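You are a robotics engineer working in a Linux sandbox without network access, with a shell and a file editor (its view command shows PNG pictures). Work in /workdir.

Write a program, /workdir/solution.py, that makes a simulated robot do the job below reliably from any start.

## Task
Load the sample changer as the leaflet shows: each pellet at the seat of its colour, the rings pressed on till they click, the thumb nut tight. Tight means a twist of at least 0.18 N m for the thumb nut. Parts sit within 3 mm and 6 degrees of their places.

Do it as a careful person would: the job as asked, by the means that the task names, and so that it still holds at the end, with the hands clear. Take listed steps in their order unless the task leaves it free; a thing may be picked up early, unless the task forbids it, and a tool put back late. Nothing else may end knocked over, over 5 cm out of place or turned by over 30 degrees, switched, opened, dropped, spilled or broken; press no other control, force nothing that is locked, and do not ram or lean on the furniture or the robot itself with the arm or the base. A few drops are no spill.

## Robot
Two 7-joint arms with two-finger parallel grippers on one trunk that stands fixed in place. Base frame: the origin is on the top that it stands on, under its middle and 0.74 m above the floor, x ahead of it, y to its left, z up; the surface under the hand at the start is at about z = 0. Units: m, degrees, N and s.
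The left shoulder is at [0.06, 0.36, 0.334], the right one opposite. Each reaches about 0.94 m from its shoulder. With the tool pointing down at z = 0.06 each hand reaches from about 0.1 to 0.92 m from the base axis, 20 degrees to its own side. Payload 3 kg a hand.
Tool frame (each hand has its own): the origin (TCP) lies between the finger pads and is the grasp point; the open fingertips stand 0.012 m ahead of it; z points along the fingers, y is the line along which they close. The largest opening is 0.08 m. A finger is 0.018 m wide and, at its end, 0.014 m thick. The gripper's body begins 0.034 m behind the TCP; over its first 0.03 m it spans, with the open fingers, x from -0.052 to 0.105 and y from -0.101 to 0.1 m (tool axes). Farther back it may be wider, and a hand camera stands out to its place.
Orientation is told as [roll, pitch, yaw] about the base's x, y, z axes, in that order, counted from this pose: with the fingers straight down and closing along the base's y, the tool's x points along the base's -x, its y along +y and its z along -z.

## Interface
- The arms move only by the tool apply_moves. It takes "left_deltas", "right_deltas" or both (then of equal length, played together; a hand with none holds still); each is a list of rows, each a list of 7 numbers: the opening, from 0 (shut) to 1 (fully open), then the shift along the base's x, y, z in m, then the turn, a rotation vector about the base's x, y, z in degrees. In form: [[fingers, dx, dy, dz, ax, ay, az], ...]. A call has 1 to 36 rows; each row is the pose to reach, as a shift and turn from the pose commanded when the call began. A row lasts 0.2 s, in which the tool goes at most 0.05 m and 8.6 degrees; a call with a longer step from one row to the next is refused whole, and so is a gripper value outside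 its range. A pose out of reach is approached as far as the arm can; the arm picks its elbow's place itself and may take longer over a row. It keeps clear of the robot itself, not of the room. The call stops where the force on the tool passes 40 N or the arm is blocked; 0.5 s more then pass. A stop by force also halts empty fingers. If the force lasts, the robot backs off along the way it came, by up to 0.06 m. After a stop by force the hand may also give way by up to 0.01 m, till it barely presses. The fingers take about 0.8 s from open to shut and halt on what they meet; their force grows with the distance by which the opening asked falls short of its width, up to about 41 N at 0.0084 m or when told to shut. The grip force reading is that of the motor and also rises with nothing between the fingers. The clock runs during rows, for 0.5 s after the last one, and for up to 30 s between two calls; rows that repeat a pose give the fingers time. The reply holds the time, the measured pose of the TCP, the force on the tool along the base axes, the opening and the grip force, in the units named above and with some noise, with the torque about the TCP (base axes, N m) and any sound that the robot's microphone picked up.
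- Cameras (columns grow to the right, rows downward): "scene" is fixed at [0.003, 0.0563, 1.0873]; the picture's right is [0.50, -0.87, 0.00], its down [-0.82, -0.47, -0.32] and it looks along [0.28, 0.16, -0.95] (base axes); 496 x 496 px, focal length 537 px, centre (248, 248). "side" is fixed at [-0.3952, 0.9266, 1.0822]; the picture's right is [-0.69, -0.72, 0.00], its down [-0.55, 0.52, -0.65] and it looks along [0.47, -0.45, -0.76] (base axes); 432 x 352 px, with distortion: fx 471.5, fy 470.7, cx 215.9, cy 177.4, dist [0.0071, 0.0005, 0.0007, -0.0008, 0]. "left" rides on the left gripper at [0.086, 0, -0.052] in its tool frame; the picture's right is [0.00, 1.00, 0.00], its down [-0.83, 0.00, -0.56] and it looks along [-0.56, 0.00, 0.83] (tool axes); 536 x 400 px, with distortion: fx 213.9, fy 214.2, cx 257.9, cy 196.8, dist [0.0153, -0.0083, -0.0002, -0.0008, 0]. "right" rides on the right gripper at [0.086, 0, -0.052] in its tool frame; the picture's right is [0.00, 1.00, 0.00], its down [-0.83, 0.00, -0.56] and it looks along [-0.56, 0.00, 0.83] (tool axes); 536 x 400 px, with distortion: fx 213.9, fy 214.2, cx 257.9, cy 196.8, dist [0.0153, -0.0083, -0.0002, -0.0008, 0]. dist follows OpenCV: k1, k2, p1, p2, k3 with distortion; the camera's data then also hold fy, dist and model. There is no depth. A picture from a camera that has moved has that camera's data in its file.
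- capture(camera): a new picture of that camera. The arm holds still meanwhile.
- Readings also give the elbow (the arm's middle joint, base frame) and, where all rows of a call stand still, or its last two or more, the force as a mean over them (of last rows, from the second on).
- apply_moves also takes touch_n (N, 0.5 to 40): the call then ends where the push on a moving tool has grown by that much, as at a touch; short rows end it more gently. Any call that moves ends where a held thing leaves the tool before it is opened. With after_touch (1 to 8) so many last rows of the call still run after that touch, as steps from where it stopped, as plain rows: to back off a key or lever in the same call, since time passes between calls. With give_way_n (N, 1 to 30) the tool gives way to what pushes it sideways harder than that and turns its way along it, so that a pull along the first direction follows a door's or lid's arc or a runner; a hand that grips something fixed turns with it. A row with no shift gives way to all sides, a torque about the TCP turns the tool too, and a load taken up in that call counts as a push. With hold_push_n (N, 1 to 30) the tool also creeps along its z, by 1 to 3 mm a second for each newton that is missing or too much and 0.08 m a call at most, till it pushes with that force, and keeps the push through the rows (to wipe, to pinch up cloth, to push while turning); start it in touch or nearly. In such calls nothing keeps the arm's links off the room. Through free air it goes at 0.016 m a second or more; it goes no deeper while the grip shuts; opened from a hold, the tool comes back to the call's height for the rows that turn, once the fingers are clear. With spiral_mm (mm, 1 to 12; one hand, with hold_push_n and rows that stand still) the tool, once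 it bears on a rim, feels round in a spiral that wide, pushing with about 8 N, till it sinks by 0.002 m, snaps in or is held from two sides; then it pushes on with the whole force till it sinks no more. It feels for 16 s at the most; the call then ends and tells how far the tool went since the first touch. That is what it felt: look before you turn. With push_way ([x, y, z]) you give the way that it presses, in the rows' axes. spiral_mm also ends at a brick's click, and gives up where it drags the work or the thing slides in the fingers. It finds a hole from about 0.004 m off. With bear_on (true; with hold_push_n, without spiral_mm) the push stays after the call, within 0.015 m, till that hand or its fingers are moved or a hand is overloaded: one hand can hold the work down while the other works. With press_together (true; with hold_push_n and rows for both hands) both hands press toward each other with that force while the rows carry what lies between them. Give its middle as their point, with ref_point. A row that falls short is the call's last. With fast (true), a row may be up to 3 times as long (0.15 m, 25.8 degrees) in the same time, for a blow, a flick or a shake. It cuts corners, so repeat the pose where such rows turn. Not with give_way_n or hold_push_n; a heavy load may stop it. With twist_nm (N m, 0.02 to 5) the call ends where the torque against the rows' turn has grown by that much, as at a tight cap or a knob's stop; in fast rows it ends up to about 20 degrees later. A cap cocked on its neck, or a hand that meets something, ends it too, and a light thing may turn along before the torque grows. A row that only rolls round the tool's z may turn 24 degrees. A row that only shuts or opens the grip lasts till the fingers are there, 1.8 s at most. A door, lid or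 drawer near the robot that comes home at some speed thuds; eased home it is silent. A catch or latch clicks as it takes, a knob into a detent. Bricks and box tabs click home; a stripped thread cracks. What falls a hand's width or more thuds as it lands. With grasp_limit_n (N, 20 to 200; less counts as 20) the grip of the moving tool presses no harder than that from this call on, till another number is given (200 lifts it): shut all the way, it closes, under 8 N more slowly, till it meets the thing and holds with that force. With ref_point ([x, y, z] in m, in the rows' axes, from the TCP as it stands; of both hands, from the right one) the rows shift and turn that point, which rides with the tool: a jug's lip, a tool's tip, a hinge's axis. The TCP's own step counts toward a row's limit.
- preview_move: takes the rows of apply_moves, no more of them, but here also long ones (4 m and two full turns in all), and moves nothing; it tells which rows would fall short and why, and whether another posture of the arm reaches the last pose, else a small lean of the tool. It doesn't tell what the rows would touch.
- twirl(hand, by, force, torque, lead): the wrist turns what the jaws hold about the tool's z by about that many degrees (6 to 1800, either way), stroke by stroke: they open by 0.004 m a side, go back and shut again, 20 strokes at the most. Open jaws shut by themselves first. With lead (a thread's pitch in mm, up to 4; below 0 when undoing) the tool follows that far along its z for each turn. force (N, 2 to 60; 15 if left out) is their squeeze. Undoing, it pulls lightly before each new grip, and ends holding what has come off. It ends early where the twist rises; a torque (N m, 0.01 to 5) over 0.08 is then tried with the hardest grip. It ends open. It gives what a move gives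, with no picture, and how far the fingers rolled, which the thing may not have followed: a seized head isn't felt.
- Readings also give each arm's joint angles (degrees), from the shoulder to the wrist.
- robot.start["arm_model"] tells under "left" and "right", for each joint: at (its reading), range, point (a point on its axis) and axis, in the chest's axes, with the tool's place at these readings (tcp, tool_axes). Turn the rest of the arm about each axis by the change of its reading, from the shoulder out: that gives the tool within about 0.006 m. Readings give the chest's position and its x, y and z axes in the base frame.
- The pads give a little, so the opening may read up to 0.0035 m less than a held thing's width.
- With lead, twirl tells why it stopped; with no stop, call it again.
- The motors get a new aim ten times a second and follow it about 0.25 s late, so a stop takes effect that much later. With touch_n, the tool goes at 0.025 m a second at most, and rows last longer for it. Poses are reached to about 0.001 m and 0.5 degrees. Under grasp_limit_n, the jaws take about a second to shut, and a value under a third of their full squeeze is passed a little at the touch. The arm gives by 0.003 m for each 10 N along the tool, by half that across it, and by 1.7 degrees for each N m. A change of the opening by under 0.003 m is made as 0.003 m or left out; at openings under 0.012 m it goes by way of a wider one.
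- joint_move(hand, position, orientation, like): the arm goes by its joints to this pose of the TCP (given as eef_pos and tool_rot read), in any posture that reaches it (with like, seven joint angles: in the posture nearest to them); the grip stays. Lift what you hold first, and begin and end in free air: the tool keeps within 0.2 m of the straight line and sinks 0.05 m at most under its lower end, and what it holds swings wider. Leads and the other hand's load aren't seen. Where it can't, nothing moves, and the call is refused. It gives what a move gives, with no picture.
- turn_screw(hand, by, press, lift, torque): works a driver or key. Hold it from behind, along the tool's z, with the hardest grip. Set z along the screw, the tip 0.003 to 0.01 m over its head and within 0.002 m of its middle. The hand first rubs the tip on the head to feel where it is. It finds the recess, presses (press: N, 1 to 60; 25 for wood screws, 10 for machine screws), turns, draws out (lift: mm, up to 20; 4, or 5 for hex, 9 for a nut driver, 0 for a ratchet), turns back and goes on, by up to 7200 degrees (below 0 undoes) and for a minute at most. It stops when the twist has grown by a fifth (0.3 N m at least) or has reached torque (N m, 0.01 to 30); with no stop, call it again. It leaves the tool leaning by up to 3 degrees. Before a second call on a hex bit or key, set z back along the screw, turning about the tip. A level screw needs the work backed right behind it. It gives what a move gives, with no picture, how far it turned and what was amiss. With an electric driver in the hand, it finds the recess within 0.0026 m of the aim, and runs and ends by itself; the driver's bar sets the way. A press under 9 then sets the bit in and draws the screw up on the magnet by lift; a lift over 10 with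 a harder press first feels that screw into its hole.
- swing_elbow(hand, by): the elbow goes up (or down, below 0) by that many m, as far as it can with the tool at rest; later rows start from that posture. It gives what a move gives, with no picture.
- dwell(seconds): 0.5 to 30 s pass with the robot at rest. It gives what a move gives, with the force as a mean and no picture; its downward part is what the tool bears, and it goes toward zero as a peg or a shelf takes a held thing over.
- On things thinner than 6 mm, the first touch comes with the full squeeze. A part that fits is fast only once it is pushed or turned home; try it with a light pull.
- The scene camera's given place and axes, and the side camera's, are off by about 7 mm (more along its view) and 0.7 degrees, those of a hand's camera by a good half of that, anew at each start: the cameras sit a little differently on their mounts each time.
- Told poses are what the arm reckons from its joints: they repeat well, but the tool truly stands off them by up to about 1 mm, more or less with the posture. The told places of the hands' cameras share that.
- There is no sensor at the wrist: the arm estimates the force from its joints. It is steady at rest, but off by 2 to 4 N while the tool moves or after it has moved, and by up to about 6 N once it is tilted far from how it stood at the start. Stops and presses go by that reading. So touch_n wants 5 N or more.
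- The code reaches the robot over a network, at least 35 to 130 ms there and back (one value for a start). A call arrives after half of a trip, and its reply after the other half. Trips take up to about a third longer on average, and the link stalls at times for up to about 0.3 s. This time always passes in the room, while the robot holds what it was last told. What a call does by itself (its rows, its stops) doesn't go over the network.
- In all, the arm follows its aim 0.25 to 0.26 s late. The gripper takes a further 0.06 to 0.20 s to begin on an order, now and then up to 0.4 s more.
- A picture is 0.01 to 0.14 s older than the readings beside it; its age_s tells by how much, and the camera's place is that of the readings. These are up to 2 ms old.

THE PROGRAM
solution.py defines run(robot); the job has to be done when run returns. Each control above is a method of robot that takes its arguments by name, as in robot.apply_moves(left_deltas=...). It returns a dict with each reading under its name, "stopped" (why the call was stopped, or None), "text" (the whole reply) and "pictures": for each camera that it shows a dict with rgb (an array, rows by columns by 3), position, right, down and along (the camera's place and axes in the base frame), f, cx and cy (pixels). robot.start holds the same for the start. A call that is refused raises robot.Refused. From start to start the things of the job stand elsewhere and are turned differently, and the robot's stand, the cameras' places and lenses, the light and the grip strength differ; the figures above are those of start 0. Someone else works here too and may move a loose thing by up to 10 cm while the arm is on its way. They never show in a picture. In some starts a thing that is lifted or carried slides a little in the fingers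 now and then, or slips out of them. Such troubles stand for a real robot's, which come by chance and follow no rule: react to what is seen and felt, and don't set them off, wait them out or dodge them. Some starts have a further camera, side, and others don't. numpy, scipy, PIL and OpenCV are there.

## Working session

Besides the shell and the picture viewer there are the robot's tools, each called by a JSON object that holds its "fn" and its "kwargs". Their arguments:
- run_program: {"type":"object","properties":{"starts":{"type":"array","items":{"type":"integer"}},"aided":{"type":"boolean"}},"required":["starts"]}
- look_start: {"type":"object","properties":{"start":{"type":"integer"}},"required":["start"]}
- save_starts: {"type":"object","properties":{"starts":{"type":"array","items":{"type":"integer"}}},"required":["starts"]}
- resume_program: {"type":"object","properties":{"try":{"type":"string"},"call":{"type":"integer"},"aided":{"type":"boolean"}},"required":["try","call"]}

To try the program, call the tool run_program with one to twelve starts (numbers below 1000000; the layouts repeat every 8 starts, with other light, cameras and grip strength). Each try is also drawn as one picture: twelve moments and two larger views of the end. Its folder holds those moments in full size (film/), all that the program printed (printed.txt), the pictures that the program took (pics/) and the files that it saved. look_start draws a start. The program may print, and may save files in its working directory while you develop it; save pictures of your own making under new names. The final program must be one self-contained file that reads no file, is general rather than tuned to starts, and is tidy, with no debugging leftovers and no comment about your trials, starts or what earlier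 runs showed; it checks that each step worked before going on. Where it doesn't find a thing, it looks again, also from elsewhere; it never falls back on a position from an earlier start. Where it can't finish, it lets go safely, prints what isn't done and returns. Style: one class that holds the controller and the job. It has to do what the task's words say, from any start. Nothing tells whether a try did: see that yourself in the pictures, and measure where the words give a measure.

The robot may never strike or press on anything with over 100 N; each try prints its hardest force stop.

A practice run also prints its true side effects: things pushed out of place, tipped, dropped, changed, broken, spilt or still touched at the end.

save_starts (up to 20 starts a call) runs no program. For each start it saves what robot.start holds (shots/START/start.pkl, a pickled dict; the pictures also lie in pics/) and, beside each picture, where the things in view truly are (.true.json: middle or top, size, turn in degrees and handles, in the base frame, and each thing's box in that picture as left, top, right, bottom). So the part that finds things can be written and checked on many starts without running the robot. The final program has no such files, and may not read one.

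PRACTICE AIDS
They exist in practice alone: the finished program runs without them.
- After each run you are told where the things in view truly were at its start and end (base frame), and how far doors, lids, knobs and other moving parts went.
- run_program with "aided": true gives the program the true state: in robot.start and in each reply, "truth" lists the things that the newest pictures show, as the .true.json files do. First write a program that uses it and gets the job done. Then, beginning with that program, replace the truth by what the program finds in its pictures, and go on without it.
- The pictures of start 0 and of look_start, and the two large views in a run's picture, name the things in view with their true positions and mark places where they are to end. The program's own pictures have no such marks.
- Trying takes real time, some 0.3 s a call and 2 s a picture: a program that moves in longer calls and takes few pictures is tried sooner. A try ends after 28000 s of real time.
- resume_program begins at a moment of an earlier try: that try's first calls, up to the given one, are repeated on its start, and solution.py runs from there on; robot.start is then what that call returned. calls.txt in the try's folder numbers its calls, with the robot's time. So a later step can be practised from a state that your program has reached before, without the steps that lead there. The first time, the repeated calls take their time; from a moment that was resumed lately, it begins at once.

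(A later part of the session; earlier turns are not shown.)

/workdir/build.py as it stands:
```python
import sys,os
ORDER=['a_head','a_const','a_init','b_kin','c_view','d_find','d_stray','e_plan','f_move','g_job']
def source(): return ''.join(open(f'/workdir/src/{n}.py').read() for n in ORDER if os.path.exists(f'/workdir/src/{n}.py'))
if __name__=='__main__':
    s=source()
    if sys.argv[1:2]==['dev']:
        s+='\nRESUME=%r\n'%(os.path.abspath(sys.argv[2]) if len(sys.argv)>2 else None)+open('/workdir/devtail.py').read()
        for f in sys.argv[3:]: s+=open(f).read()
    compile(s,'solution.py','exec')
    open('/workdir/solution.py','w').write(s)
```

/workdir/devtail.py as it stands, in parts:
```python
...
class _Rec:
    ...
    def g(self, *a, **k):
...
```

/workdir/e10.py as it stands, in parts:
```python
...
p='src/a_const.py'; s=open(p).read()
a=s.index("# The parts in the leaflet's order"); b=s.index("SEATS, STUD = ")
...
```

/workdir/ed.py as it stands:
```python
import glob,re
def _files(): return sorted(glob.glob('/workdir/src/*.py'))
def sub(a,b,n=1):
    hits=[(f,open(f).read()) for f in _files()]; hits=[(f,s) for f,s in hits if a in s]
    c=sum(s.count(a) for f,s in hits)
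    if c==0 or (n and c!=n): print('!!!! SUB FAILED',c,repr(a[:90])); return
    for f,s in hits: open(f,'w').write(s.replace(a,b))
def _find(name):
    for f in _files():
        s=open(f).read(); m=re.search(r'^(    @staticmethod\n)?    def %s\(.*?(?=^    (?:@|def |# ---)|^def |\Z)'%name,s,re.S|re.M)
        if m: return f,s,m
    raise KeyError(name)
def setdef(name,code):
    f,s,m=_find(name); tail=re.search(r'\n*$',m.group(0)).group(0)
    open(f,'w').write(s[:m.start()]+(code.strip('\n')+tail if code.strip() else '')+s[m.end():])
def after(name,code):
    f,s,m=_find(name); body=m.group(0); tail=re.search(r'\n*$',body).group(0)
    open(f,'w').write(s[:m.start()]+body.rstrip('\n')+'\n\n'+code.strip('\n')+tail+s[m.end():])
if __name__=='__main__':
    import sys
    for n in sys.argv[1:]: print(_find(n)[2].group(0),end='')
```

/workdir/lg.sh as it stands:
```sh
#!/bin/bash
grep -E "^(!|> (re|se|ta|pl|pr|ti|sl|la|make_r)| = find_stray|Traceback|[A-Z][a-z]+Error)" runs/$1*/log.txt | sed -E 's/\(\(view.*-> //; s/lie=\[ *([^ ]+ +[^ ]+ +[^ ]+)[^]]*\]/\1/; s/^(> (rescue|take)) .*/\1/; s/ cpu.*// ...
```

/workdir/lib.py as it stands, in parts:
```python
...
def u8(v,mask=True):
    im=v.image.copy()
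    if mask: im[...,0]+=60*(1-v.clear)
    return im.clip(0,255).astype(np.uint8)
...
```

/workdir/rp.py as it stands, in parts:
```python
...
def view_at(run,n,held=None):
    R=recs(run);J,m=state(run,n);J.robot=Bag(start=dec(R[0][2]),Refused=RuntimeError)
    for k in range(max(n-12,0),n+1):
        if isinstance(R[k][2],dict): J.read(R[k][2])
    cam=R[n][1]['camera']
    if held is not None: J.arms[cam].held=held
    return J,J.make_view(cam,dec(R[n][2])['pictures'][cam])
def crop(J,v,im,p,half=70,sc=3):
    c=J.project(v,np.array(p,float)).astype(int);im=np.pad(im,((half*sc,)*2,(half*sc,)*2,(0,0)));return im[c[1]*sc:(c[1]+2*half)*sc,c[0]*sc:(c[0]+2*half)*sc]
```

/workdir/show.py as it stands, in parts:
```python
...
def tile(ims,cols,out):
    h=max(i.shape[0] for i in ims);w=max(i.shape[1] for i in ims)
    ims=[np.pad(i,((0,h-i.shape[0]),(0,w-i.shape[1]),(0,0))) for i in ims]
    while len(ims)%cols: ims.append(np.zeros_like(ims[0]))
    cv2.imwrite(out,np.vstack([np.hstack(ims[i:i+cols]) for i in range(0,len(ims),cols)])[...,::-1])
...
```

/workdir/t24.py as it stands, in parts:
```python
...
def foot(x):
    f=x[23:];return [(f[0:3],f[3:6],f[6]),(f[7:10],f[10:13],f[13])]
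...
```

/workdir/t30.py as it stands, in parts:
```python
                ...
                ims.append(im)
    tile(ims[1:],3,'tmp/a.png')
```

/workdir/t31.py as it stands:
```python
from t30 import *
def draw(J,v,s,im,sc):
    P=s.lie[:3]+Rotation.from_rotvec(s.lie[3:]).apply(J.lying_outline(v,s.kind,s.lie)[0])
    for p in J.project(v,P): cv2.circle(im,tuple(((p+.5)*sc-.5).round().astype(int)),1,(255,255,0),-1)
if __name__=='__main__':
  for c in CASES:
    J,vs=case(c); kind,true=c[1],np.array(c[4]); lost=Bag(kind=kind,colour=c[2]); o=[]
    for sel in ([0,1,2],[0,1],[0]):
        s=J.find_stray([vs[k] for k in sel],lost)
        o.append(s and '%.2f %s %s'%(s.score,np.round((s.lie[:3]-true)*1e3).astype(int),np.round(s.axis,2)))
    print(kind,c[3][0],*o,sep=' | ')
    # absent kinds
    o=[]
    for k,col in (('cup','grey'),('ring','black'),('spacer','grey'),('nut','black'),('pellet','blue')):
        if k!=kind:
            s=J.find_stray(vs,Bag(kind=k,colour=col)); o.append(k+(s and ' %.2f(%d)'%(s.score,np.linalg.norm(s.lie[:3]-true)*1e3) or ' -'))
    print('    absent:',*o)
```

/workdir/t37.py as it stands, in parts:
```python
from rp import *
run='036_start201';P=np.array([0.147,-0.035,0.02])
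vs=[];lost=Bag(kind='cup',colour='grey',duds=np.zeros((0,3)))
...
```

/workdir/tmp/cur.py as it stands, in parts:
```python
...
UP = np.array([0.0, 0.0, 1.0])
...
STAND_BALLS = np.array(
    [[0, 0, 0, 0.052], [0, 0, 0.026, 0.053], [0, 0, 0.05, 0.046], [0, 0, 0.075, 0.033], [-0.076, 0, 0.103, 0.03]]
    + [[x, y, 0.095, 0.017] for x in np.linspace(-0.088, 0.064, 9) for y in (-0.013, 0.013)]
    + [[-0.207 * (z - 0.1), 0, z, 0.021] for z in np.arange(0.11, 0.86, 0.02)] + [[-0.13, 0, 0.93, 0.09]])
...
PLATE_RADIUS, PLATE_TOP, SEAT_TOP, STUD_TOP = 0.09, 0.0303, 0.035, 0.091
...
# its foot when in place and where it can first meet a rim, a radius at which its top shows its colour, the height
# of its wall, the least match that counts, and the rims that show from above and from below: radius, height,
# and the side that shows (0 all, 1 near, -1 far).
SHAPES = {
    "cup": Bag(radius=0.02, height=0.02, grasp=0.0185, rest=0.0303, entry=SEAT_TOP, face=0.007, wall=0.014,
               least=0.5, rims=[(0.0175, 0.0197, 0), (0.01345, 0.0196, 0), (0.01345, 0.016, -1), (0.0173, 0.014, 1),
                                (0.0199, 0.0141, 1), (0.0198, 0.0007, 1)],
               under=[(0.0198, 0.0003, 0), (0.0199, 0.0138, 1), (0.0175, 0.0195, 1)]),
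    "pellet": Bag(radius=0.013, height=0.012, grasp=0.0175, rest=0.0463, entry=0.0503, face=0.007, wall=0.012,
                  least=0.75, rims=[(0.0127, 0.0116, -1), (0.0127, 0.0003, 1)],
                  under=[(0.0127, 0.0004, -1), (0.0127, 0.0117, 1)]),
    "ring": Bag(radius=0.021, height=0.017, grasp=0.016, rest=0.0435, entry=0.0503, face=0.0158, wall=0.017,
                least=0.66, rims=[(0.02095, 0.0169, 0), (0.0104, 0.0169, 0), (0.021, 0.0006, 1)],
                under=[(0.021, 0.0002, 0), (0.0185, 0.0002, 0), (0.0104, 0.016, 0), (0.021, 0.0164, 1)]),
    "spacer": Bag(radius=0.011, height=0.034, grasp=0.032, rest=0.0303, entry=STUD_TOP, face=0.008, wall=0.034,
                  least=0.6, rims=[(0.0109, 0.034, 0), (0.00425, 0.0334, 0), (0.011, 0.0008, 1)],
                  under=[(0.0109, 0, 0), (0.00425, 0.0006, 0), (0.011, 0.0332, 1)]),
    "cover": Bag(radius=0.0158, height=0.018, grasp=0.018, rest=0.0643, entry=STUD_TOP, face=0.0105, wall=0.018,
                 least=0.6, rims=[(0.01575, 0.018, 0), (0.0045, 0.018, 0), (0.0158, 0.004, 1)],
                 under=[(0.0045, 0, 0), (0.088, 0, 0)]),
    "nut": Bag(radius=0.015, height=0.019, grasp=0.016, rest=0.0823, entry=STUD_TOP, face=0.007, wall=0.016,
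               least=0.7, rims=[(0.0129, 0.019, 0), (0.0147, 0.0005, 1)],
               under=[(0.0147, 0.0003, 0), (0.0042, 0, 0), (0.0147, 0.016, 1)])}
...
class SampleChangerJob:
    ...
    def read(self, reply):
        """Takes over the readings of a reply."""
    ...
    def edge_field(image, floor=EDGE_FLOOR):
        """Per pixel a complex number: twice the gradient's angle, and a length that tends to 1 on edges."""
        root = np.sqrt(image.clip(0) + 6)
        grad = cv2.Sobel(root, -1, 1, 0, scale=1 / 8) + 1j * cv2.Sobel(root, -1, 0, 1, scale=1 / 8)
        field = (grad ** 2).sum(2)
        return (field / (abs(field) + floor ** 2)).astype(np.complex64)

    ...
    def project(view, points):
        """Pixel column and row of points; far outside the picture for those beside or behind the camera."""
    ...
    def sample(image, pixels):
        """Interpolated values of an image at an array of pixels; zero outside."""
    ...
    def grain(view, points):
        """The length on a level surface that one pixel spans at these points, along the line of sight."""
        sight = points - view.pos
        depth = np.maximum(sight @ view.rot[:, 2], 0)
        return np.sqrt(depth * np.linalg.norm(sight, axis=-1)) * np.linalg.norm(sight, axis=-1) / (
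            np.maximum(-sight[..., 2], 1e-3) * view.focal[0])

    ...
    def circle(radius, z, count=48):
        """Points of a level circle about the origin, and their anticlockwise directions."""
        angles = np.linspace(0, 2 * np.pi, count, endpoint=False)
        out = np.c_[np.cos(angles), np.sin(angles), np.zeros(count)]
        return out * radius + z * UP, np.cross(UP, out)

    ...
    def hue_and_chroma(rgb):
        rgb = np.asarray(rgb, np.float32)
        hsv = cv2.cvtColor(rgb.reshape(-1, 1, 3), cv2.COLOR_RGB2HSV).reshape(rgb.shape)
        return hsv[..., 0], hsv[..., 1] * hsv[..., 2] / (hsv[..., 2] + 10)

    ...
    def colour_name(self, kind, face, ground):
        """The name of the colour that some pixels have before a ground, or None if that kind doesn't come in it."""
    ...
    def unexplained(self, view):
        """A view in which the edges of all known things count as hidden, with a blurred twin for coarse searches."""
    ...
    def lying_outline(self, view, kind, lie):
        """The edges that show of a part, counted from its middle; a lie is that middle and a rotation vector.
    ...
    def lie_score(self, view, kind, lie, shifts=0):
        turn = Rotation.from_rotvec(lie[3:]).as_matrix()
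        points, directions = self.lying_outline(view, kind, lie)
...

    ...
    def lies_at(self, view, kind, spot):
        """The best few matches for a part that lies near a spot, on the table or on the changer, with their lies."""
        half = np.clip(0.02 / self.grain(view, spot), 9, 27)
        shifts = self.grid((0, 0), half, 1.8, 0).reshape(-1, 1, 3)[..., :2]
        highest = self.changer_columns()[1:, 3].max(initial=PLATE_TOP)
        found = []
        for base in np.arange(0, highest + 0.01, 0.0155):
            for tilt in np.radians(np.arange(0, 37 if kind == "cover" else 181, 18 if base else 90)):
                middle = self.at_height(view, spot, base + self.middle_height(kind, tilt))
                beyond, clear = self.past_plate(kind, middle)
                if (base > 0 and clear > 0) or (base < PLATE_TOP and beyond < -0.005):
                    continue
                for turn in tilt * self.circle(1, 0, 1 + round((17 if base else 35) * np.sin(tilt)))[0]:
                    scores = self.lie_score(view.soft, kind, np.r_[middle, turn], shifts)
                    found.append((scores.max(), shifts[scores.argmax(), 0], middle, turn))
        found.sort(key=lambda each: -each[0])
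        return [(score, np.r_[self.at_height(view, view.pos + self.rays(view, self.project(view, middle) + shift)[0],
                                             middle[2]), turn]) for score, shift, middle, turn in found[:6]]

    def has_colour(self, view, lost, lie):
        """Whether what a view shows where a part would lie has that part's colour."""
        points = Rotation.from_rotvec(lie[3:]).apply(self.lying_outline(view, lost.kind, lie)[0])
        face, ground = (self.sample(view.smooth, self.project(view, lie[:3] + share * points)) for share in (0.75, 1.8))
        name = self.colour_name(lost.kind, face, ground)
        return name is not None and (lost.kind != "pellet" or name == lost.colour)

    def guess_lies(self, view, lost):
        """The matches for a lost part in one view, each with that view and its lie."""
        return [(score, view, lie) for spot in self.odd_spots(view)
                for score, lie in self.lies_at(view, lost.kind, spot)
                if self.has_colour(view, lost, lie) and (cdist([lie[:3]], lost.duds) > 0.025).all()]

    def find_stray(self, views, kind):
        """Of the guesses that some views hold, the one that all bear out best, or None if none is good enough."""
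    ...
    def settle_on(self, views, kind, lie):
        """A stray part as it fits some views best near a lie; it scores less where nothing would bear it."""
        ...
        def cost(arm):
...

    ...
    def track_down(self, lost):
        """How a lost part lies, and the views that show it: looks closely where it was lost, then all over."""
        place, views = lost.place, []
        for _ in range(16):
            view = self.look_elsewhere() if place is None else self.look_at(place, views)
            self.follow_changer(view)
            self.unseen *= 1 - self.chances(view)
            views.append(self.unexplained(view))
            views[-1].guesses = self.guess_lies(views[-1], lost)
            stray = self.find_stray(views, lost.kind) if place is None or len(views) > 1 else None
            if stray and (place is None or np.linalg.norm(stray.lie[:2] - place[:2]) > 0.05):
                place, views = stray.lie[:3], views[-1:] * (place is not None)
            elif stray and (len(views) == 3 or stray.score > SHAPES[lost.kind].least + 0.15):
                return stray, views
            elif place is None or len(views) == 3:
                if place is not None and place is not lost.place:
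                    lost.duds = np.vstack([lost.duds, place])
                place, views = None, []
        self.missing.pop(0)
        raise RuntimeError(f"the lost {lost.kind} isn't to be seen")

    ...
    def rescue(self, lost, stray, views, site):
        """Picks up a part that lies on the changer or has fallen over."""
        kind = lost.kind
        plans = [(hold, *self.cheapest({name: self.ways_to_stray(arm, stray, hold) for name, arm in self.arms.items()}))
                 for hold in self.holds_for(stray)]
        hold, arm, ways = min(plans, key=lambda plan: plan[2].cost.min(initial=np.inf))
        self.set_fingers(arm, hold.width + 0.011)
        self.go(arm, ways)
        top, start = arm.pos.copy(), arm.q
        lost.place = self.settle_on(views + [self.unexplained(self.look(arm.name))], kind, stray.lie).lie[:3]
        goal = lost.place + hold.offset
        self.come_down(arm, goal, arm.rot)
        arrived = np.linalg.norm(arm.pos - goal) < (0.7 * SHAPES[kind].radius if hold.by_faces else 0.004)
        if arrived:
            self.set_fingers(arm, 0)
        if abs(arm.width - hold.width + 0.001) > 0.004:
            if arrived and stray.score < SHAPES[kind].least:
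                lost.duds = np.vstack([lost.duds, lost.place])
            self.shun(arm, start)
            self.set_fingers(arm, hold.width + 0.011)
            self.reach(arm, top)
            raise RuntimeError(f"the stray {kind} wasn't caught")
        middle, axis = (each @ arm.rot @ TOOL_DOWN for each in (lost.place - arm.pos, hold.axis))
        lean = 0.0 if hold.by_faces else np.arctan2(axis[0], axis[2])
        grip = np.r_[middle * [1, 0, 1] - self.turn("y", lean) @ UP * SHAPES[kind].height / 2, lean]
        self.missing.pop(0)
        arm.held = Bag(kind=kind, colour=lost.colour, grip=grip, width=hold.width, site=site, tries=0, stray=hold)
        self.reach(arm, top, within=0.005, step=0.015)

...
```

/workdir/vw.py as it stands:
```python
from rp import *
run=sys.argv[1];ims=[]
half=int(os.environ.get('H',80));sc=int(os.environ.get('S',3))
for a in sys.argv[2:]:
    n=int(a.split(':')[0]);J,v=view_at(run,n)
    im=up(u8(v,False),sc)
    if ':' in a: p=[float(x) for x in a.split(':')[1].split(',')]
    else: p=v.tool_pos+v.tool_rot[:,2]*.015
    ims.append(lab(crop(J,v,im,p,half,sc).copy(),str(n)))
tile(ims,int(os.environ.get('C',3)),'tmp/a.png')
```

```bash
cd /workdir && cat t30.py | head -40; cat > t38.py <<'EOF'
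from rp import *
run='036_start201';P=np.array([0.147,-0.035,0.02])
ims=[]
for n in (165,169,173,182,187):
    J,v=view_at(run,n)
    lg=np.log(v.smooth+4); t=lg[...,2]-lg[...,0]
    root=np.sqrt(v.smooth.clip(0)+6); g=np.sqrt(abs(((cv2.Sobel(root,-1,1,0,scale=1/8)+1j*cv2.Sobel(root,-1,0,1,scale=1/8))**2).sum(2)))
    print(n,np.percentile(g[v.clear>.99],[25,50,75]).round(3))
    ims.append([crop(J,v,up(np.dstack([x.clip(0,255).astype(np.uint8)]*3),3),P,40,3) for x in (t*400+60,abs(v.flow)*255,abs(J.edge_field(v.smooth,.08))*255)])
tile([i[k] for k in range(3) for i in ims],5,'tmp/a.png')
EOF
rm -f tmp/a.png; python t38.py
```

```text
from rp import *
CASES=[('025_start104','cup','grey',(44,48,53),(.427,.662,.02)),('025_start104','ring','black',(90,94,99),(.329,.065,.008)),
('025_start104','pellet','red',(120,124,129),(.187,.785,.006)),('025_start104','spacer','grey',(150,154,159),(.464,-.204,.01)),
('026_start104','cup','grey',(30,34,38),(.307,.274,.046)),('026_start104','pellet','green',(57,61,65),(.236,.307,.036)),('026_start104','cup','grey',(111,116,120),(.203,.248,.044))]
def case(c):
    run,kind,col,ns,true=c
    vs=[view_at(run,n) for n in ns]; J=vs[0][0]
    return J,[v for _,v in vs]
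if __name__=='__main__':
    ims=[]
    for c in CASES:
        J,vs=case(c); kind,true=c[1],np.array(c[4])
        for k,v in enumerate(vs):
            u=J.unexplained(v); sp=J.odd_spots(u); d=np.linalg.norm(sp-J.project(v,true),axis=1)
            t=time.time(); lies=J.lies_at(u,kind,sp[d.argmin()]); t=time.time()-t
            fits=[J.fit_lie([v],kind,l) for l in lies]; sc=[J.lie_score(u,kind,f[0]) for f in fits]; b=np.argmax(sc); l=fits[b][0]
            print(kind,c[3][k],'spot',d.argmin(),'/',len(sp),'px%.0f'%d.min(),'t%.1f'%t,'rank',b,'sc%.2f sup%.2f'%(sc[b],fits[b][1]),np.round((l[:3]-true)*1e3),np.round(Rotation.from_rotvec(l[3:]).apply(UP),2))
            if k==1:
                im=u8(u)
                for p in sp: cv2.circle(im,tuple(p.astype(int)),6,(255,255,0),1)
                ims.append(im)
    tile(ims[1:],3,'tmp/a.png')
165 [0.032 0.054 0.107]
169 [0.035 0.061 0.148]
173 [0.032 0.053 0.109]
182 [0.034 0.059 0.159]
187 [0.031 0.05  0.086]
```

View /workdir/tmp/a.png

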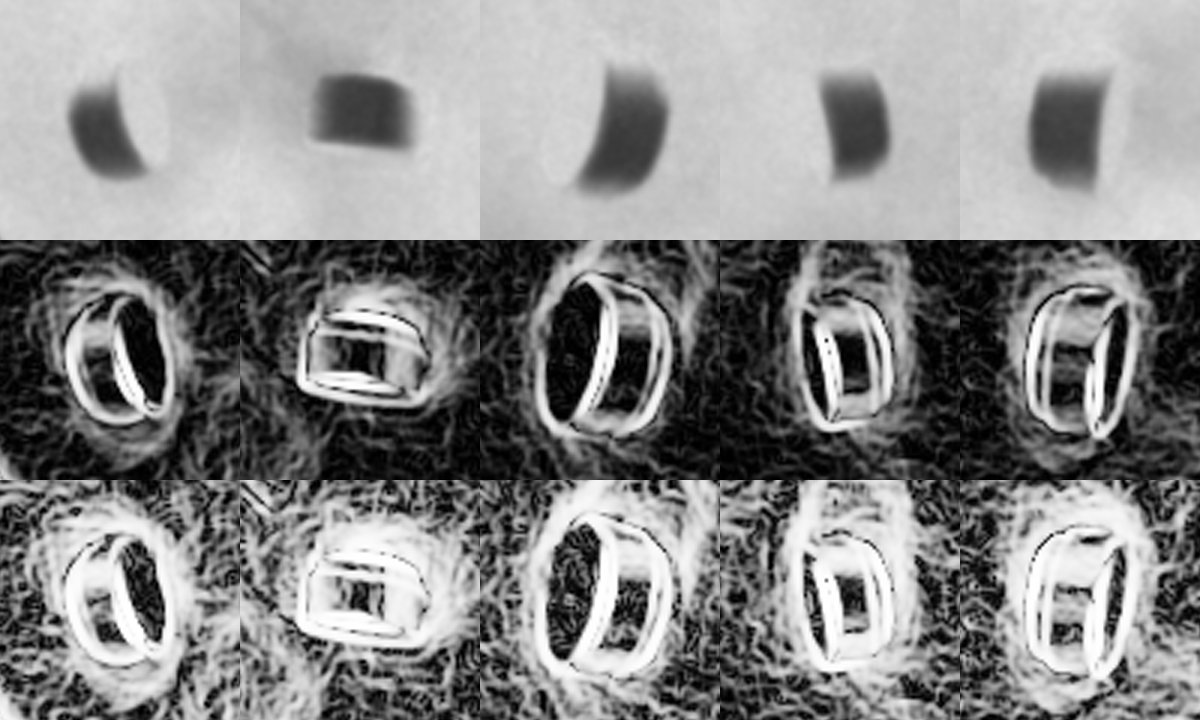

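```bash
cd /workdir && cat > t39.py <<'EOF'
from rp import *
from t31 import draw
run='036_start201';P=np.array([0.147,-0.035,0.02])
ims=[]
for n in (165,169,173,182,187):
    J,v=view_at(run,n); J.parts=[p for p in J.parts if np.linalg.norm(p.foot[:2]-P[:2])>.03]
    u=J.unexplained(v)
    r=[]
    for a in np.radians(np.arange(0,360,10)):
        l=np.r_[P,np.pi/2*np.cos(a),np.pi/2*np.sin(a),0]
        s=J.settle_on([u],'cup',l); r.append((s.score,J.lie_score(u.soft,'cup',l),s))
    b=max(r,key=lambda x:x[0]); s=b[2]
    print(n,round(b[0],2),round(b[1],2),round(J.lie_score(u,'cup',s.lie),2),round(J.lie_score(u.soft,'cup',s.lie),2),s.lie[:3].round(4),s.axis.round(2),'clear',J.sample(u.clear,J.project(u,P[None])))
    im=up(u8(u),4); draw(J,u,s,im,4); ims.append(crop(J,u,im,P,35,4))
tile(ims,5,'tmp/a.png')
EOF
rm -f tmp/a.png; python t39.py
```

```text
165 0.23 0.05 0.27 0.21 [ 0.1486 -0.035   0.0197] [-0.8  -0.59  0.06] clear [1.]
169 0.39 0.22 0.41 0.31 [ 0.1475 -0.0342  0.0196] [-0.76 -0.65  0.02] clear [1.]
173 0.22 0.08 0.25 0.21 [ 0.1478 -0.035   0.0198] [-0.65 -0.75  0.1 ] clear [1.]
182 0.3 0.2 0.3 0.25 [ 0.1471 -0.0354  0.0204] [-0.73 -0.68  0.09] clear [1.]
187 0.28 0.13 0.29 0.24 [ 0.1485 -0.0346  0.0197] [-0.86 -0.5  -0.1 ] clear [1.]
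```

View /workdir/tmp/a.png

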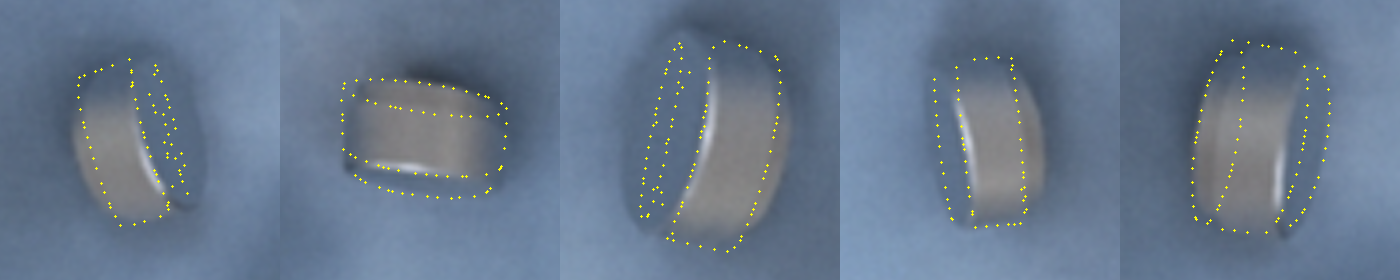

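```bash
cd /workdir && L=runs/036_start201/log.txt; sed -n 413,480p $L | grep -E "^ = look_" | sed -E 's/.*view([0-9]+).*/\1/' | uniq | tr '\n' ' '; grep -E "find_stray.*0\.05[0-9]+ +0\.28" $L | head -2 | cut -c1-70; rm -f tmp/a.png; P=-0.045,-0.005,0.01; NS=$(sed -n 413,480p $L | grep -E "^ = look_" | sed -E 's/.*view([0-9]+).*/\1/' | uniq | head -8); A=$(grep -E "find_stray.*0\.05[0-9]+ +0\.28" $L | head -1 | grep -oE "view[0-9]+" | sed 's/view//' | head -2); H=70 S=2 C=5 python vw.py 036_start201 $(for n in $NS; do echo $n:$P; done) $(for n in $A; do echo $n:0.057,0.282,0.01; done)
```

```text
270 274 278 284 291 294 300 304 309 314  = find_stray ((view365, view369), cup) -> {kind=cup lie=[ 0.0572  0.2
 = find_stray ((view365, view369, view375), cup) -> {kind=cup lie=[ 0.
```

View /workdir/tmp/a.png

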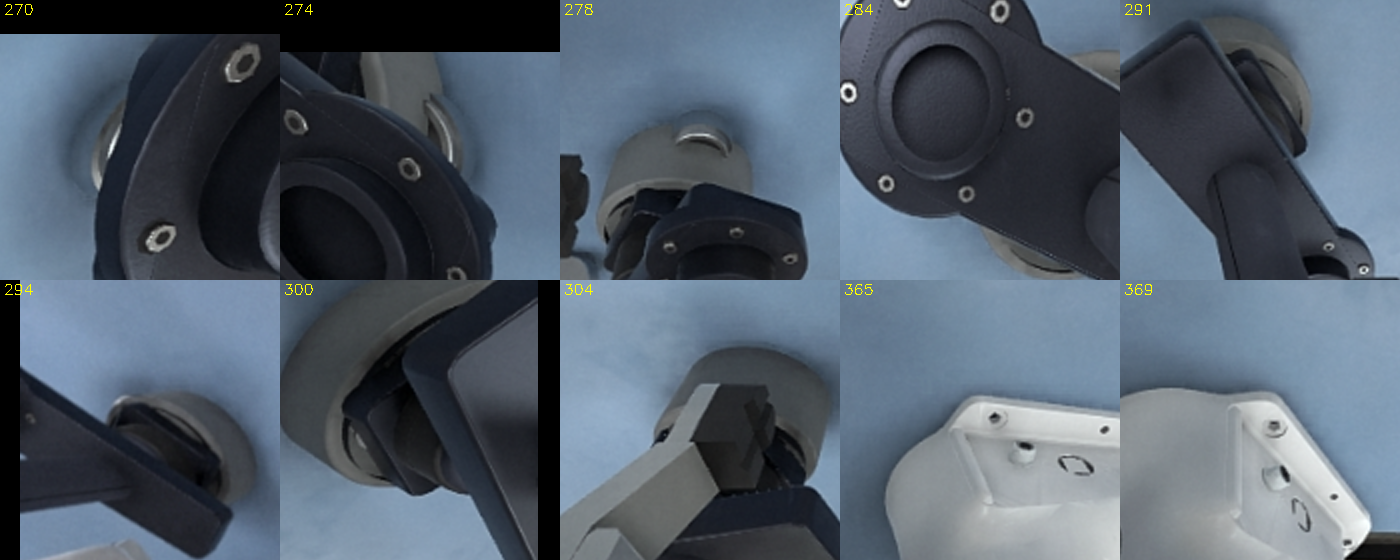

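```bash
cd /workdir && for r in 015_start6 019_start105 021_start110 024_start110 036_start201; do L=runs/$r/log.txt; for n in $(grep -n "left the tool" $L | cut -d: -f1); do echo $r; sed -n "$((n-30)),${n}p" $L | grep -E "^ +#.*w0.0[0-4]" | tail -4 | sed -E 's/ r[0-9.]+//; s/F\[.*\] w/w/; s/dq\[[^]]*\]//' | cut -c1-130; done; done
```

```text
015_start6
   #95 t166 apply l n1 g0.60 d[0. 0. 0.]  -> [309.3 189.4  48.9] [ -0.1  -0.1 -78.6] w0.0481  
   #96 t167 apply l n4 g0.60 d[ 0.   0.  45.4]  -> [309.6 190.   93.9] [ -0.1  -0.1 -78.5] w0.0481  
   #109 t184 apply l n1 g0.00 d[0. 0. 0.]  -> [408.4 556.2  17.9] [ -0.3   0.  -60.2] w0.0391  
   #110 t185 apply l n4 g0.00 d[ 0.   0.5 55.4]  -> [408.7 557.   72. ] [ -0.1   0.  -60.2] w0.0292 STOP stopped in row 4 (left ha
019_start105
   #79 t133 apply l n1 g0.00 d[0. 0. 0.]  -> [  75.9 -123.1   19.1] [  0.2   0.1 134. ] w0.0392  
   #80 t134 apply l n4 g0.00 d[ 0.   0.5 54.3]  -> [  76.3 -121.9   72.9] [  0.2   0.1 134.1] w0.0392  
   #81 t136 joint l   -> [ 155.2 -159.2   89.5] [ -4.3  -1.6 153.5] w0.0000 STOP stopped (left hand): the held thing left the tool
019_start105
   #540 t809 apply r n4 g0.00 d[-0.4  0.6 54.4]  -> [ 724.  -464.2   71.3] [ 0.  -0.1 37.2] w0.0288  
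   #541 t811 joint r   -> [ 730.6 -345.7  126.3] [ 20.5 -25.6  11.4] w0.0288  
   #542 t813 joint r   -> [ 669.  -296.1  162.4] [ 33.7 -25.6 -18.3] w0.0288  
   #544 t816 apply r n32 g0.00 d[-151.1   25.3  -10.7]  -> [ 629.5 -285.   162.4] [ 33.3 -22.5 -25.3] w0.0000 STOP stopped in row 
021_start110
   #81 t132 apply l n1 g0.00 d[0. 0. 0.]  -> [503.4 666.8  19. ] [ 0.1  0.  60.5] w0.0390  
   #82 t133 apply l n4 g0.00 d[ 0.1  0.5 54.4]  -> [502.7 667.4  72.9] [ 0.1  0.1 60.5] w0.0390  
   #83 t136 joint l   -> [523.8 564.   87.9] [-12.7   4.7  80.1] w0.0000 STOP stopped (left hand): the held thing left the tool; t
024_start110
   #84 t847 apply r n10 g0.57 d[  0.5   0.3 -27.8] {'touch_n': 8} -> [237.7 -98.   18.7] [ 0.1  0.1 42.2] w0.0460  
   #87 t850 apply r n1 g0.00 d[0. 0. 0.]  -> [237.5 -98.   18.1] [ 0.1  0.1 42.2] w0.0314  
   #88 t851 apply r n4 g0.00 d[-0.  -0.1 55. ]  -> [237.2 -98.4  72.8] [ 0.1  0.1 42.2] w0.0314  
   #89 t853 joint r   -> [281.5  25.2  98. ] [ 0.4  0.3 45.8] w0.0000 STOP stopped (right hand): the held thing left the tool; the
036_start201
   #147 t242 apply l n1 g0.60 d[0. 0. 0.]  -> [ 360.9 -268.8   50.2] [   0.   -15.1 -120. ] w0.0482  
   #148 t243 apply l n4 g0.60 d[ 0.   0.  45.5]  -> [ 360.5 -268.6   95.8] [   0.   -15.1 -120. ] w0.0482  
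   #160 t265 apply l n1 g0.00 d[0. 0. 0.]  -> [135.8 -39.   20.2] [  0.1 -15.1 119.9] w0.0392  
   #161 t266 apply l n4 g0.00 d[  7.2 -12.3  53.3]  -> [142.7 -51.5  74.3] [  0.1 -15.  119.9] w0.0000 STOP stopped in row 4 (left
036_start201
   #244 t424 apply r n1 g0.00 d[0. 0. 0.]  -> [-59.7 -74.3  20.2] [  -0.1   44.7 -140.2] w0.0389  
   #245 t425 apply r n4 g0.00 d[-29.9 -24.8  39.2]  -> [-89.2 -99.6  59.6] [  -0.1   44.7 -140.2] w0.0389  
   #246 t429 joint r   -> [-91.8 -76.  154.1] [  -1.3   48.9 -141.8] w0.0000 STOP stopped (right hand): the held thing left the to
036_start201
   #246 t429 joint r   -> [-91.8 -76.  154.1] [  -1.3   48.9 -141.8] w0.0000 STOP stopped (right hand): the held thing left the to
   #264 t464 apply r n1 g0.00 d[0. 0. 0.]  -> [-127.4  -96.1   17.5] [  0.  -29.    9.9] w0.0395  
   #265 t465 apply r n4 g0.00 d[-26.5  -4.4  48.2]  -> [-153.5 -100.7   65.4] [  0.  -29.1   9.9] w0.0395  
   #266 t471 joint r   -> [-168.6  -36.2   98.6] [ 40.9  -0.8 -99.5] w0.0000 STOP stopped (right hand): the held thing left the to
```

```bash
cd /workdir && grep -n "under_robot" src/*.py | cut -c1-160; python ed.py detect match_part hue_and_chroma
```

```text
src/c_view.py:185:        self.cells = cells[self.on_table(cells) & ~self.under_robot(cells)]
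src/c_view.py:194:    def under_robot(self, points):
src/d_find.py:214:        good &= self.on_table(flat) & ~self.behind_leaflet(view, flat) & ~self.under_robot(flat)
src/d_stray.py:46:        energy[(grain > 0.0035) | self.under_robot(points.reshape(-1, 3)).reshape(grain.shape)] = 0
src/g_job.py:505:                or self.under_robot(way[-1] + self.circle(PLATE_RADIUS + 0.01, 0)[0]).any()
    def detect(self, view):
        """The loose parts that a view shows standing on the table or the card."""
        options = []
        for spot in self.round_spots(view):
            hue, chroma = self.hue_and_chroma(np.median(self.colour_round(view, spot - 0.012 * UP, 0.024), 0))
            on_card = not (chroma > 0.14 and abs(hue - HUES["blue"]) < 25)
            for kind, shape in SHAPES.items():
                base = CARD_TOP if kind == "pellet" and on_card else 0.0
                for level in (shape.height, min(shape.height, 0.018) - 0.005):
                    point = view.pos + (spot - view.pos) * (view.pos[2] - base - level) / (view.pos[2] - spot[2])
                    options.append(self.match_part(view, kind, point - level * UP))
        parts = []
        for part in sorted((part for part in options if part and part.score > 0),
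                           key=lambda part: -part.score - SHAPES[part.kind].least):
            if not any(self.overlap(part, other) for other in parts):
                parts.append(part)
        return parts

    def match_part(self, view, kind, foot, reach=3):
        """The best match for a kind of part within a few pixels of a place, or None."""
        grain = float(self.grain(view, foot))
        step = np.clip(grain, 0.0007, 0.0015)
        shifts = self.grid((0, 0), reach * step, step, 0).reshape(-1, 1, 3)
        points, directions = self.part_outline(kind, view.pos - foot)
        scores = self.agreement(view, foot + shifts + points, directions)
        foot = foot + shifts[scores.argmax(), 0]
        colour = self.colour_of(view, kind, foot) if scores.max() > 0.8 * SHAPES[kind].least else None
        if colour is None:
            return None
        return Bag(kind=kind, colour=colour, foot=foot, score=scores.max() - SHAPES[kind].least, missed=0,
                   error=grain + self.camera_error(view))

    @staticmethod
    def hue_and_chroma(rgb):
        rgb = np.asarray(rgb, np.float32)
        hsv = cv2.cvtColor(rgb.reshape(-1, 1, 3), cv2.COLOR_RGB2HSV).reshape(rgb.shape)
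        return hsv[..., 0], hsv[..., 1] * hsv[..., 2] / (hsv[..., 2] + 10)
```

```bash
cd /workdir && cat > e23.py <<'EOF'
from ed import *
setdef('under_robot','''
    def under_robot(self, points, margin=0.015):
        feet = np.vstack([STAND_BALLS[:1]] + [arm.foot[arm.foot[:, 2] < 0.03] for arm in self.arms.values()])
        return (cdist(points[:, :2], feet[:, :2]) < feet[:, 3] + margin).any(1)
''')
sub("self.under_robot(way[-1] + self.circle(PLATE_RADIUS + 0.01, 0)[0]).any()","self.under_robot(way[-1:], PLATE_RADIUS + 0.01).any()")
sub("""            for tilt in np.radians(np.arange(0, 37 if kind == "cover" else 181, 18 if base else 90)):
""","""            tilts = np.arange(0, 37 if kind == "cover" else 181, 18) if base else SHAPES[kind].tilts
            for tilt in np.radians(tilts):
""")
setdef('has_colour','''
    def has_colour(self, view, lost, lie):
        """Whether what a view shows where a part would lie has its colour; half of a cup may mirror the table."""
        points = Rotation.from_rotvec(lie[3:]).apply(self.lying_outline(view, lost.kind, lie)[0])
        face, ground = (self.sample(view.smooth, self.project(view, lie[:3] + share * points)) for share in (0.75, 1.8))
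        if lost.kind == "cup":
            face = face[np.argsort(self.hue_and_chroma(face)[1])[:len(face) // 2 + 1]]
        name = self.colour_name(lost.kind, face, ground)
        return name is not None and (lost.kind != "pellet" or name == lost.colour)
''')
sub("""                if self.has_colour(view, lost, lie) and (cdist([lie[:3]], lost.duds) > 0.025).all()]""",
"""                if self.has_colour(view, lost, lie) and (cdist([lie[:3]], lost.duds) > 0.025).all()
                and not self.under_robot(lie[None]).any()]""")
sub("""least=0.5, rims=[(0.0175, 0.0197, 0), (0.01345, 0.0196, 0), (0.01345, 0.016, -1), (0.0173, 0.014, 1),
                                (0.0199, 0.0141, 1), (0.0198, 0.0007, 1)],""","""least=0.5, tilts=(0, 90, 112, 180),
               rims=[(0.0175, 0.0197, 0), (0.01345, 0.0196, 0), (0.01345, 0.016, -1), (0.0173, 0.014, 1),
                     (0.0199, 0.0141, 1), (0.0198, 0.0007, 1)],""")
sub("least=0.75, rims","least=0.75, tilts=(0, 90), rims")
sub("least=0.66, rims","least=0.66, tilts=(0, 90, 180),\n                rims")
sub("least=0.6, rims=[(0.0109","least=0.6, tilts=(0, 90), rims=[(0.0109")
sub("least=0.6, rims=[(0.01575","least=0.6, tilts=(0,), rims=[(0.01575")
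sub("least=0.7, rims","least=0.7, tilts=(0, 90, 180), rims")
sub("""# of its wall, the least match that counts, and the rims that show from above and from below: radius, height,
# and the side that shows (0 all, 1 near, -1 far).""","""# of its wall, the least match that counts, the tilts in degrees at which it can rest on the table, and the rims
# that show from above and from below: radius, height, and the side that shows (0 all, 1 near, -1 far).""")
EOF
python e23.py; cat > t37.py <<'EOF'
from rp import *
from t30 import CASES
CASES=[('036_start201','cup','grey',(165,169,173),(0.147,-0.035,0.02)),('036_start201','cup','grey',(182,187,191),(0.147,-0.035,0.02)),('036_start201','cup','grey',(251,256),(-.1275,-.0958,0.01)),('036_start201','cup','grey',(365,369,375),(0,0,0))]+CASES
for run,kind,col,ns,true in CASES:
    vs=[];lost=Bag(kind=kind,colour=col,duds=np.zeros((0,3)));t=time.time()
    for n in ns:
        J,v=view_at(run,n); J.parts=[p for p in J.parts if np.linalg.norm(p.foot[:2]-true[:2])>.03]
        if run.startswith('036'): J.sites=[[],[],['cup'],['cup'],['cup'],[]]
        u=J.unexplained(v); u.guesses=J.guess_lies(u,lost); vs.append(u)
    o=[]
    for w in (vs,vs[:2],vs[:1]):
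        s=J.find_stray(w,kind); o.append(s and '%.2f %s %s'%(s.score,np.round((s.lie[:3]-true)*1e3).astype(int),np.round(s.axis,2)))
    print(kind,ns[0],*o,'%.0fs'%(time.time()-t),sep=' | ')
EOF
python t37.py
```

```text
cup | 165 | 0.49 [1 0 0] [ 0.67  0.65 -0.36] | 0.50 [1 0 1] [ 0.68  0.63 -0.37] | 0.56 [155 -27   1] [-0.69  0.64 -0.33] | 5s
cup | 182 | 0.52 [1 0 0] [ 0.68  0.64 -0.36] | 0.53 [0 0 1] [ 0.67  0.64 -0.39] | 0.55 [0 1 3] [ 0.67  0.64 -0.38] | 6s
cup | 251 | 0.82 [ 0  0 -1] [ 0.03  0.   -1.  ] | 0.82 [ 0  0 -1] [ 0.03  0.   -1.  ] | 0.85 [ 0  0 -2] [ 0.02  0.03 -1.  ] | 3s
cup | 365 | None | None | 0.53 [102 131  20] [-0.73  0.68 -0.02] | 5s
cup | 44 | 0.53 [0 0 0] [ 0.76  0.65 -0.01] | 0.49 [ 1 -1 -1] [ 0.79  0.62 -0.  ] | 0.51 [-19 -71   0] [ 0.01  1.   -0.06] | 6s
ring | 90 | 0.87 [0 0 0] [ 0.01  0.01 -1.  ] | 0.87 [0 0 0] [ 0.    0.01 -1.  ] | 0.86 [0 0 0] [ 0.01  0.01 -1.  ] | 4s
pellet | 120 | 0.99 [0 0 0] [0.01 0.   1.  ] | 0.99 [0 0 0] [0.01 0.   1.  ] | 0.99 [0 0 0] [0.03 0.03 1.  ] | 2s
spacer | 150 | 0.92 [0 0 1] [0.83 0.55 0.02] | 0.90 [0 0 1] [0.83 0.55 0.  ] | 0.88 [0 1 1] [0.83 0.56 0.04] | 3s
cup | 30 | 0.66 [ 0  0 -1] [-0.02  0.01  1.  ] | 0.62 [0 0 0] [-0.01 -0.    1.  ] | 0.66 [2 0 1] [0.07 0.3  0.95] | 13s
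pellet | 57 | 0.81 [0 0 1] [-0.01  0.09  1.  ] | 0.66 [-1  1 10] [-0.01  0.03  1.  ] | 0.68 [-3 -2  9] [-0.46  0.63  0.63] | 6s
cup | 111 | 0.73 [105  27   0] [-0.01 -0.01  1.  ] | 0.73 [104  27   0] [ 0.01 -0.02  1.  ] | 0.69 [104  27  -3] [-0.    0.03  1.  ] | 14s
```

```bash
cd /workdir && cat > e24.py <<'EOF'
from ed import *
sub("""        hold, arm, ways = min(plans, key=lambda plan: plan[2].cost.min(initial=np.inf))
""","""        hold, arm, ways = min(plans, key=lambda plan: plan[2].cost.min(initial=np.inf))
        if not len(ways.cost):
            lost.duds = np.vstack([lost.duds, stray.lie[:3]])
            raise RuntimeError(f"no hand can get at the stray {kind}")
""")
sub("""        place, views = lost.place, []
        for _ in range(16):""","""        place, views = lost.place, []
        for _ in range(24):""")
EOF
python e24.py; grep "^state" runs/036_start201/log.txt | head -6 | tr '\n' ' '; python build.py dev runs/036_start201/state150.pkl; ls runs/036_start201/state1*
```

```text
state 71 state 102 state 127 state 150 state 230 state 351 runs/036_start201/state102.pkl
runs/036_start201/state127.pkl
runs/036_start201/state150.pkl
```

{"fn": "resume_program", "kwargs": {"try": "036_start201", "call": 150}}

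```text
start 201: the program ran to its end; ended at 2419 s after 1136 calls; force stops 0; side effects: none; picture: runs/037_start201/film.png
truly, at the start (base frame, m): sample changer middle [0.3, -0.263, 0.046], turned -59.0 degrees; sample cup middle [0.135, -0.211, 0.01], turned -50.0 degrees; blue pellet middle [0.262, 0.008, 0.012], turned -43.0 degrees; sample cup middle [0.136, -0.039, 0.01], turned -31.0 degrees; red pellet middle [0.131, 0.118, 0.012], turned -43.0 degrees; sample cup middle [0.076, -0.122, 0.01], turned -68.0 degrees; green pellet middle [0.298, -0.037, 0.012], turned -43.0 degrees; sample cup middle [0.024, -0.193, 0.01], turned -48.0 degrees; yellow pellet middle [0.178, 0.085, 0.012], turned -43.0 degrees; sample cup middle [-0.055, -0.071, 0.01], turned -56.0 degrees; purple pellet middle [0.214, 0.04, 0.012], turned -43.0 degrees; white spacer middle [0.457, -0.324, 0.017], turned -50.0 degrees; dust cover middle [0.601, -0.368, 0.009], turned -36.0 degrees; snap ring middle [0.332, -0.446, 0.008], turned -132.0 degrees; snap ring middle [0.433, -0.453, 0.008], turned -155.0 degrees; snap ring middle [0.467, -0.554, 0.008], turned -157.0 degrees
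truly, at the end (base frame, m): sample changer middle [0.3, -0.263, 0.046], turned -59.0 degrees; sample cup middle [0.361, -0.268, 0.04], turned -30.0 degrees; blue pellet middle [0.248, -0.295, 0.052], turned -126.0 degrees; sample cup middle [0.323, -0.207, 0.04], turned 15.0 degrees; red pellet middle [0.314, -0.323, 0.052], turned 33.0 degrees; sample cup middle [0.248, -0.295, 0.04], turned -32.0 degrees; green pellet middle [0.361, -0.268, 0.052], turned -48.0 degrees; sample cup middle [0.314, -0.323, 0.04], turned -2.0 degrees; yellow pellet middle [0.323, -0.207, 0.052], turned -24.0 degrees; sample cup middle [0.254, -0.223, 0.04], turned 46.0 degrees; purple pellet middle [0.254, -0.223, 0.052], turned -51.0 degrees; white spacer middle [0.3, -0.263, 0.047], turned -59.0 degrees; dust cover middle [0.3, -0.263, 0.073], turned -158.0 degrees; snap ring middle [0.248, -0.295, 0.052], turned 118.0 degrees; snap ring middle [0.254, -0.223, 0.052], turned 108.0 degrees; snap ring middle [0.323, -0.207, 0.052], turned -161.0 degrees
Setback: the cup slipped out of the fingers.
Setback: the left arm finds no free way.
Setback: the cup slipped out of the fingers.
Setback: the lost cup isn't to be seen.
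Setback: no hand can get at the cup.
Setback: no cup is to be seen standing on the table.
Setback: the lost cup isn't to be seen.
Setback: the cup isn't where it was seen.
Setback: no cup is to be seen standing on the table.
Setback: the lost cup isn't to be seen.
Setback: the cup isn't where it was seen.
Setback: the cover slipped out of the fingers.
The sample changer is loaded and the thumb nut is tight.
calls 1136 real 1604 cpu 434
```

```bash
cd /workdir && ./lg.sh 037 14 | sed -E 's/ tilt=[0-9.]+ base=[-0-9.e]+//g; s/ None\| /N/g; s/\|> take\|> place \((left|right)\)/+/g' | cut -c1-900; grep -E "^> (take|make_room)" runs/037*/log.txt | head -8 | cut -c1-150
```

```text
> take|! take the cup slipped out of the fingers
> recover ()|  {cup 0.147 -0.041 0.010 axis=[ 0.026 -0.047 0.998] score=0.748}+|> take|! take the left arm finds no free way+|! place the cup slipped out of the fingers
> recover ()| NN {cup 0.310 -0.008 0.020 axis=[ 0.659 0.751 -0.034] score=0.522}| NNN {cup 0.717 -0.064 0.022 axis=[ 0.651 -0.668 -0.358] score=0.442}| NN {cup 0.154 0.156 0.022 axis=[ 0.597 0.703 -0.384] score=0.551}| NN {cup -0.375 0.037 0.022 axis=[-0.790 0.435 -0.431] score=0.569}| NNN {cup 0.227 0.577 0.023 axis=[0.633 0.668 0.389] score=0.640}|  {cup 0.254 -0.200 0.034 axis=[-0.028 0.226 -0.973] score=0.518}|! recover the lost cup isn't to be seen|> make_room ({cup colour=grey foot=[0.063 0.272 0. ] score=0.082 missed=0 error=0.011})|! choose no hand can get at the cup|! choose no cup is to be seen standing on the table
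> recover ()|  {cup 0.021 -0.135 0.023 axis=[-0.804 0.463 -0.371 ] score=0.496}| NNN {cup 0.104 0.119 0.019 axis=[ 0.718 0.693 -0.048] score=0.517}| NN {cup 0.083 -0.447 0.023 axis=[ 0.678 -0.520 -0.519] score=0.549}| N {cup 0.255 -0.241 0.059 axis=[-0.264 -0.168 -0.949] score=0.439}|  {cup 0.286 -0.070 0.022 axis=[-0.647 -0.677 -0.349] score=0.478}| NNN {cup -0.179 0.231 0.02 axis=[-0.594 0.796 -0.105] score=0.437}| NNN {cup 0.414 0.113 0.023 axis=[ 0.220 -0.860 0.459 ] score=0.598}|! recover the lost cup isn't to be seen|> review ()|> take|! take the cup isn't where it was seen|! choose no cup is to be seen standing on the table
> recover ()| NNN {cup 0.317 -0.006 0.020 axis=[ 0.720 0.693 -0.033] score=0.538}| NNN {cup 0.016 -0.133 0.022 axis=[ 0.756 -0.586 -0.288] score=0.843}| NN {cup 0.089 0.481 0.022 axis=[ 0.548 -0.741 -0.386] score=0.455}|  {cup 0.244 0.074 0.022 axis=[ 0.614 0.637 -0.465 ] score=0.566}| NN {cup 0.184 0.128 0.022 axis=[ 0.586 0.736 -0.337] score=0.600}| NNN {cup 1.039 -0.499 0.020 axis=[0.667 0.686 0.289] score=0.574}|! recover the lost cup isn't to be seen|> review ()|> take|! take the cup isn't where it was seen
> recover ()|  {cup 0.017 -0.134 0.021 axis=[ 0.715 -0.572 -0.401] score=0.460}|  {cup 0.017 -0.133 0.019 axis=[ 0.705 -0.584 -0.401] score=0.444}|> rescue|> place (left)|> set_aside (left)
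> recover ()|  {cup -0.205 0.025 0.009 axis=[-0.044 -0.077 0.996 ] score=0.684}++++++++++++|> take|! take the cover slipped out of the fingers
> recover ()|  {cover 0.599 -0.367 0.008 axis=[0.014 0.034 0.999] score=0.833}++|> tighten ()|
> take (left, {kind=cup colour=grey foot=[ 0.1365 -0.0395  0.    ] score=0.1205 missed=0 error=0.002243}, [-0.0053  0.     -0.0198  0.2618], 0)
> take (left, {kind=cup colour=grey foot=[ 0.1477 -0.0405  0.0001] score=0.2 missed=0 error=0.001}, [ 0.      0.     -0.0185  0.    ], 0)
> take (left, {kind=cup colour=grey foot=[-0.0534 -0.0709  0.    ] score=0.1624 missed=0 error=0.003577}, [ 0.011   0.     -0.018  -0.7854], 1)
> take (right, {kind=cup colour=grey foot=[-0.0534 -0.0709  0.    ] score=0.1624 missed=0 error=0.003577}, [ 0.011   0.     -0.018  -0.7854], 1)
> make_room ({kind=cup colour=grey foot=[0.0639 0.272  0.    ] score=0.08205 missed=0 error=0.01131})
> take (left, {kind=cup colour=grey foot=[ 0.021  -0.1338  0.    ] score=0.1634 missed=0 error=0.003216}, [ 0.0053  0.     -0.0198 -0.2618], 1)
> take (left, {kind=cup colour=grey foot=[ 0.0214 -0.1336  0.    ] score=0.1765 missed=0 error=0.00322}, [ 0.0053  0.     -0.0198 -0.2618], 1)
> take (left, {kind=cup colour=grey foot=[-0.205   0.0263 -0.0001] score=0.2 missed=0 error=0.001}, [ 0.      0.     -0.0185  0.    ], 1)
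```

```bash
cd /workdir && cat > t39.py <<'EOF'
from rp import *
from t31 import draw
import re
def lie_of(P,ax):
    ax=np.array(ax)/np.linalg.norm(ax); r=np.cross(UP,ax); return np.r_[P,r/np.linalg.norm(r)*np.arccos(ax[2])]
if __name__=='__main__':
  run='037_start201';P=np.array([0.017,-0.1335,0.021]); l=lie_of(P,[.71,-.58,-.39])
  L=open(f'runs/{run}/log.txt').read()
  ns=sorted(set(int(x) for x in re.findall(r'look_\w+  -> view(\d+)',L)))
  ims=[];out=[]
  for n in ns:
    if n<60 or n>560: continue
    J,v=view_at(run,n)
    if J.sample(v.clear,J.project(v,P[None]))[0]<.9 or J.grain(v,P)>.0016: continue
    J.parts=[p for p in J.parts if np.linalg.norm(p.foot[:2]-P[:2])>.03]
    u=J.unexplained(v); s=J.settle_on([u],'cup',l)
    out.append('%d g%.1f s%.2f e%.2f'%(n,J.grain(v,P)*1e3,s.score,J.lie_score(u,'cup',s.lie)))
    im=up(u8(u),4); a=crop(J,u,im,P,30,4).copy(); draw(J,u,s,im,4); ims.append((lab(a,str(n)),crop(J,u,im,P,30,4)))
  print(' | '.join(out)); ims=ims[:12]
  tile([i[k] for h in (ims[:6],ims[6:]) for k in (0,1) for i in h],6,'tmp/a.png')
EOF
rm -f tmp/a.png; python t39.py
```

```text
70 g1.1 s0.34 e0.41 | 75 g1.1 s0.54 e0.59 | 80 g1.4 s0.46 e0.39 | 263 g1.1 s0.49 e0.48 | 267 g1.2 s0.58 e0.54 | 519 g1.3 s0.57 e0.50 | 525 g1.0 s0.53 e0.54 | 529 g1.2 s0.58 e0.53
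```

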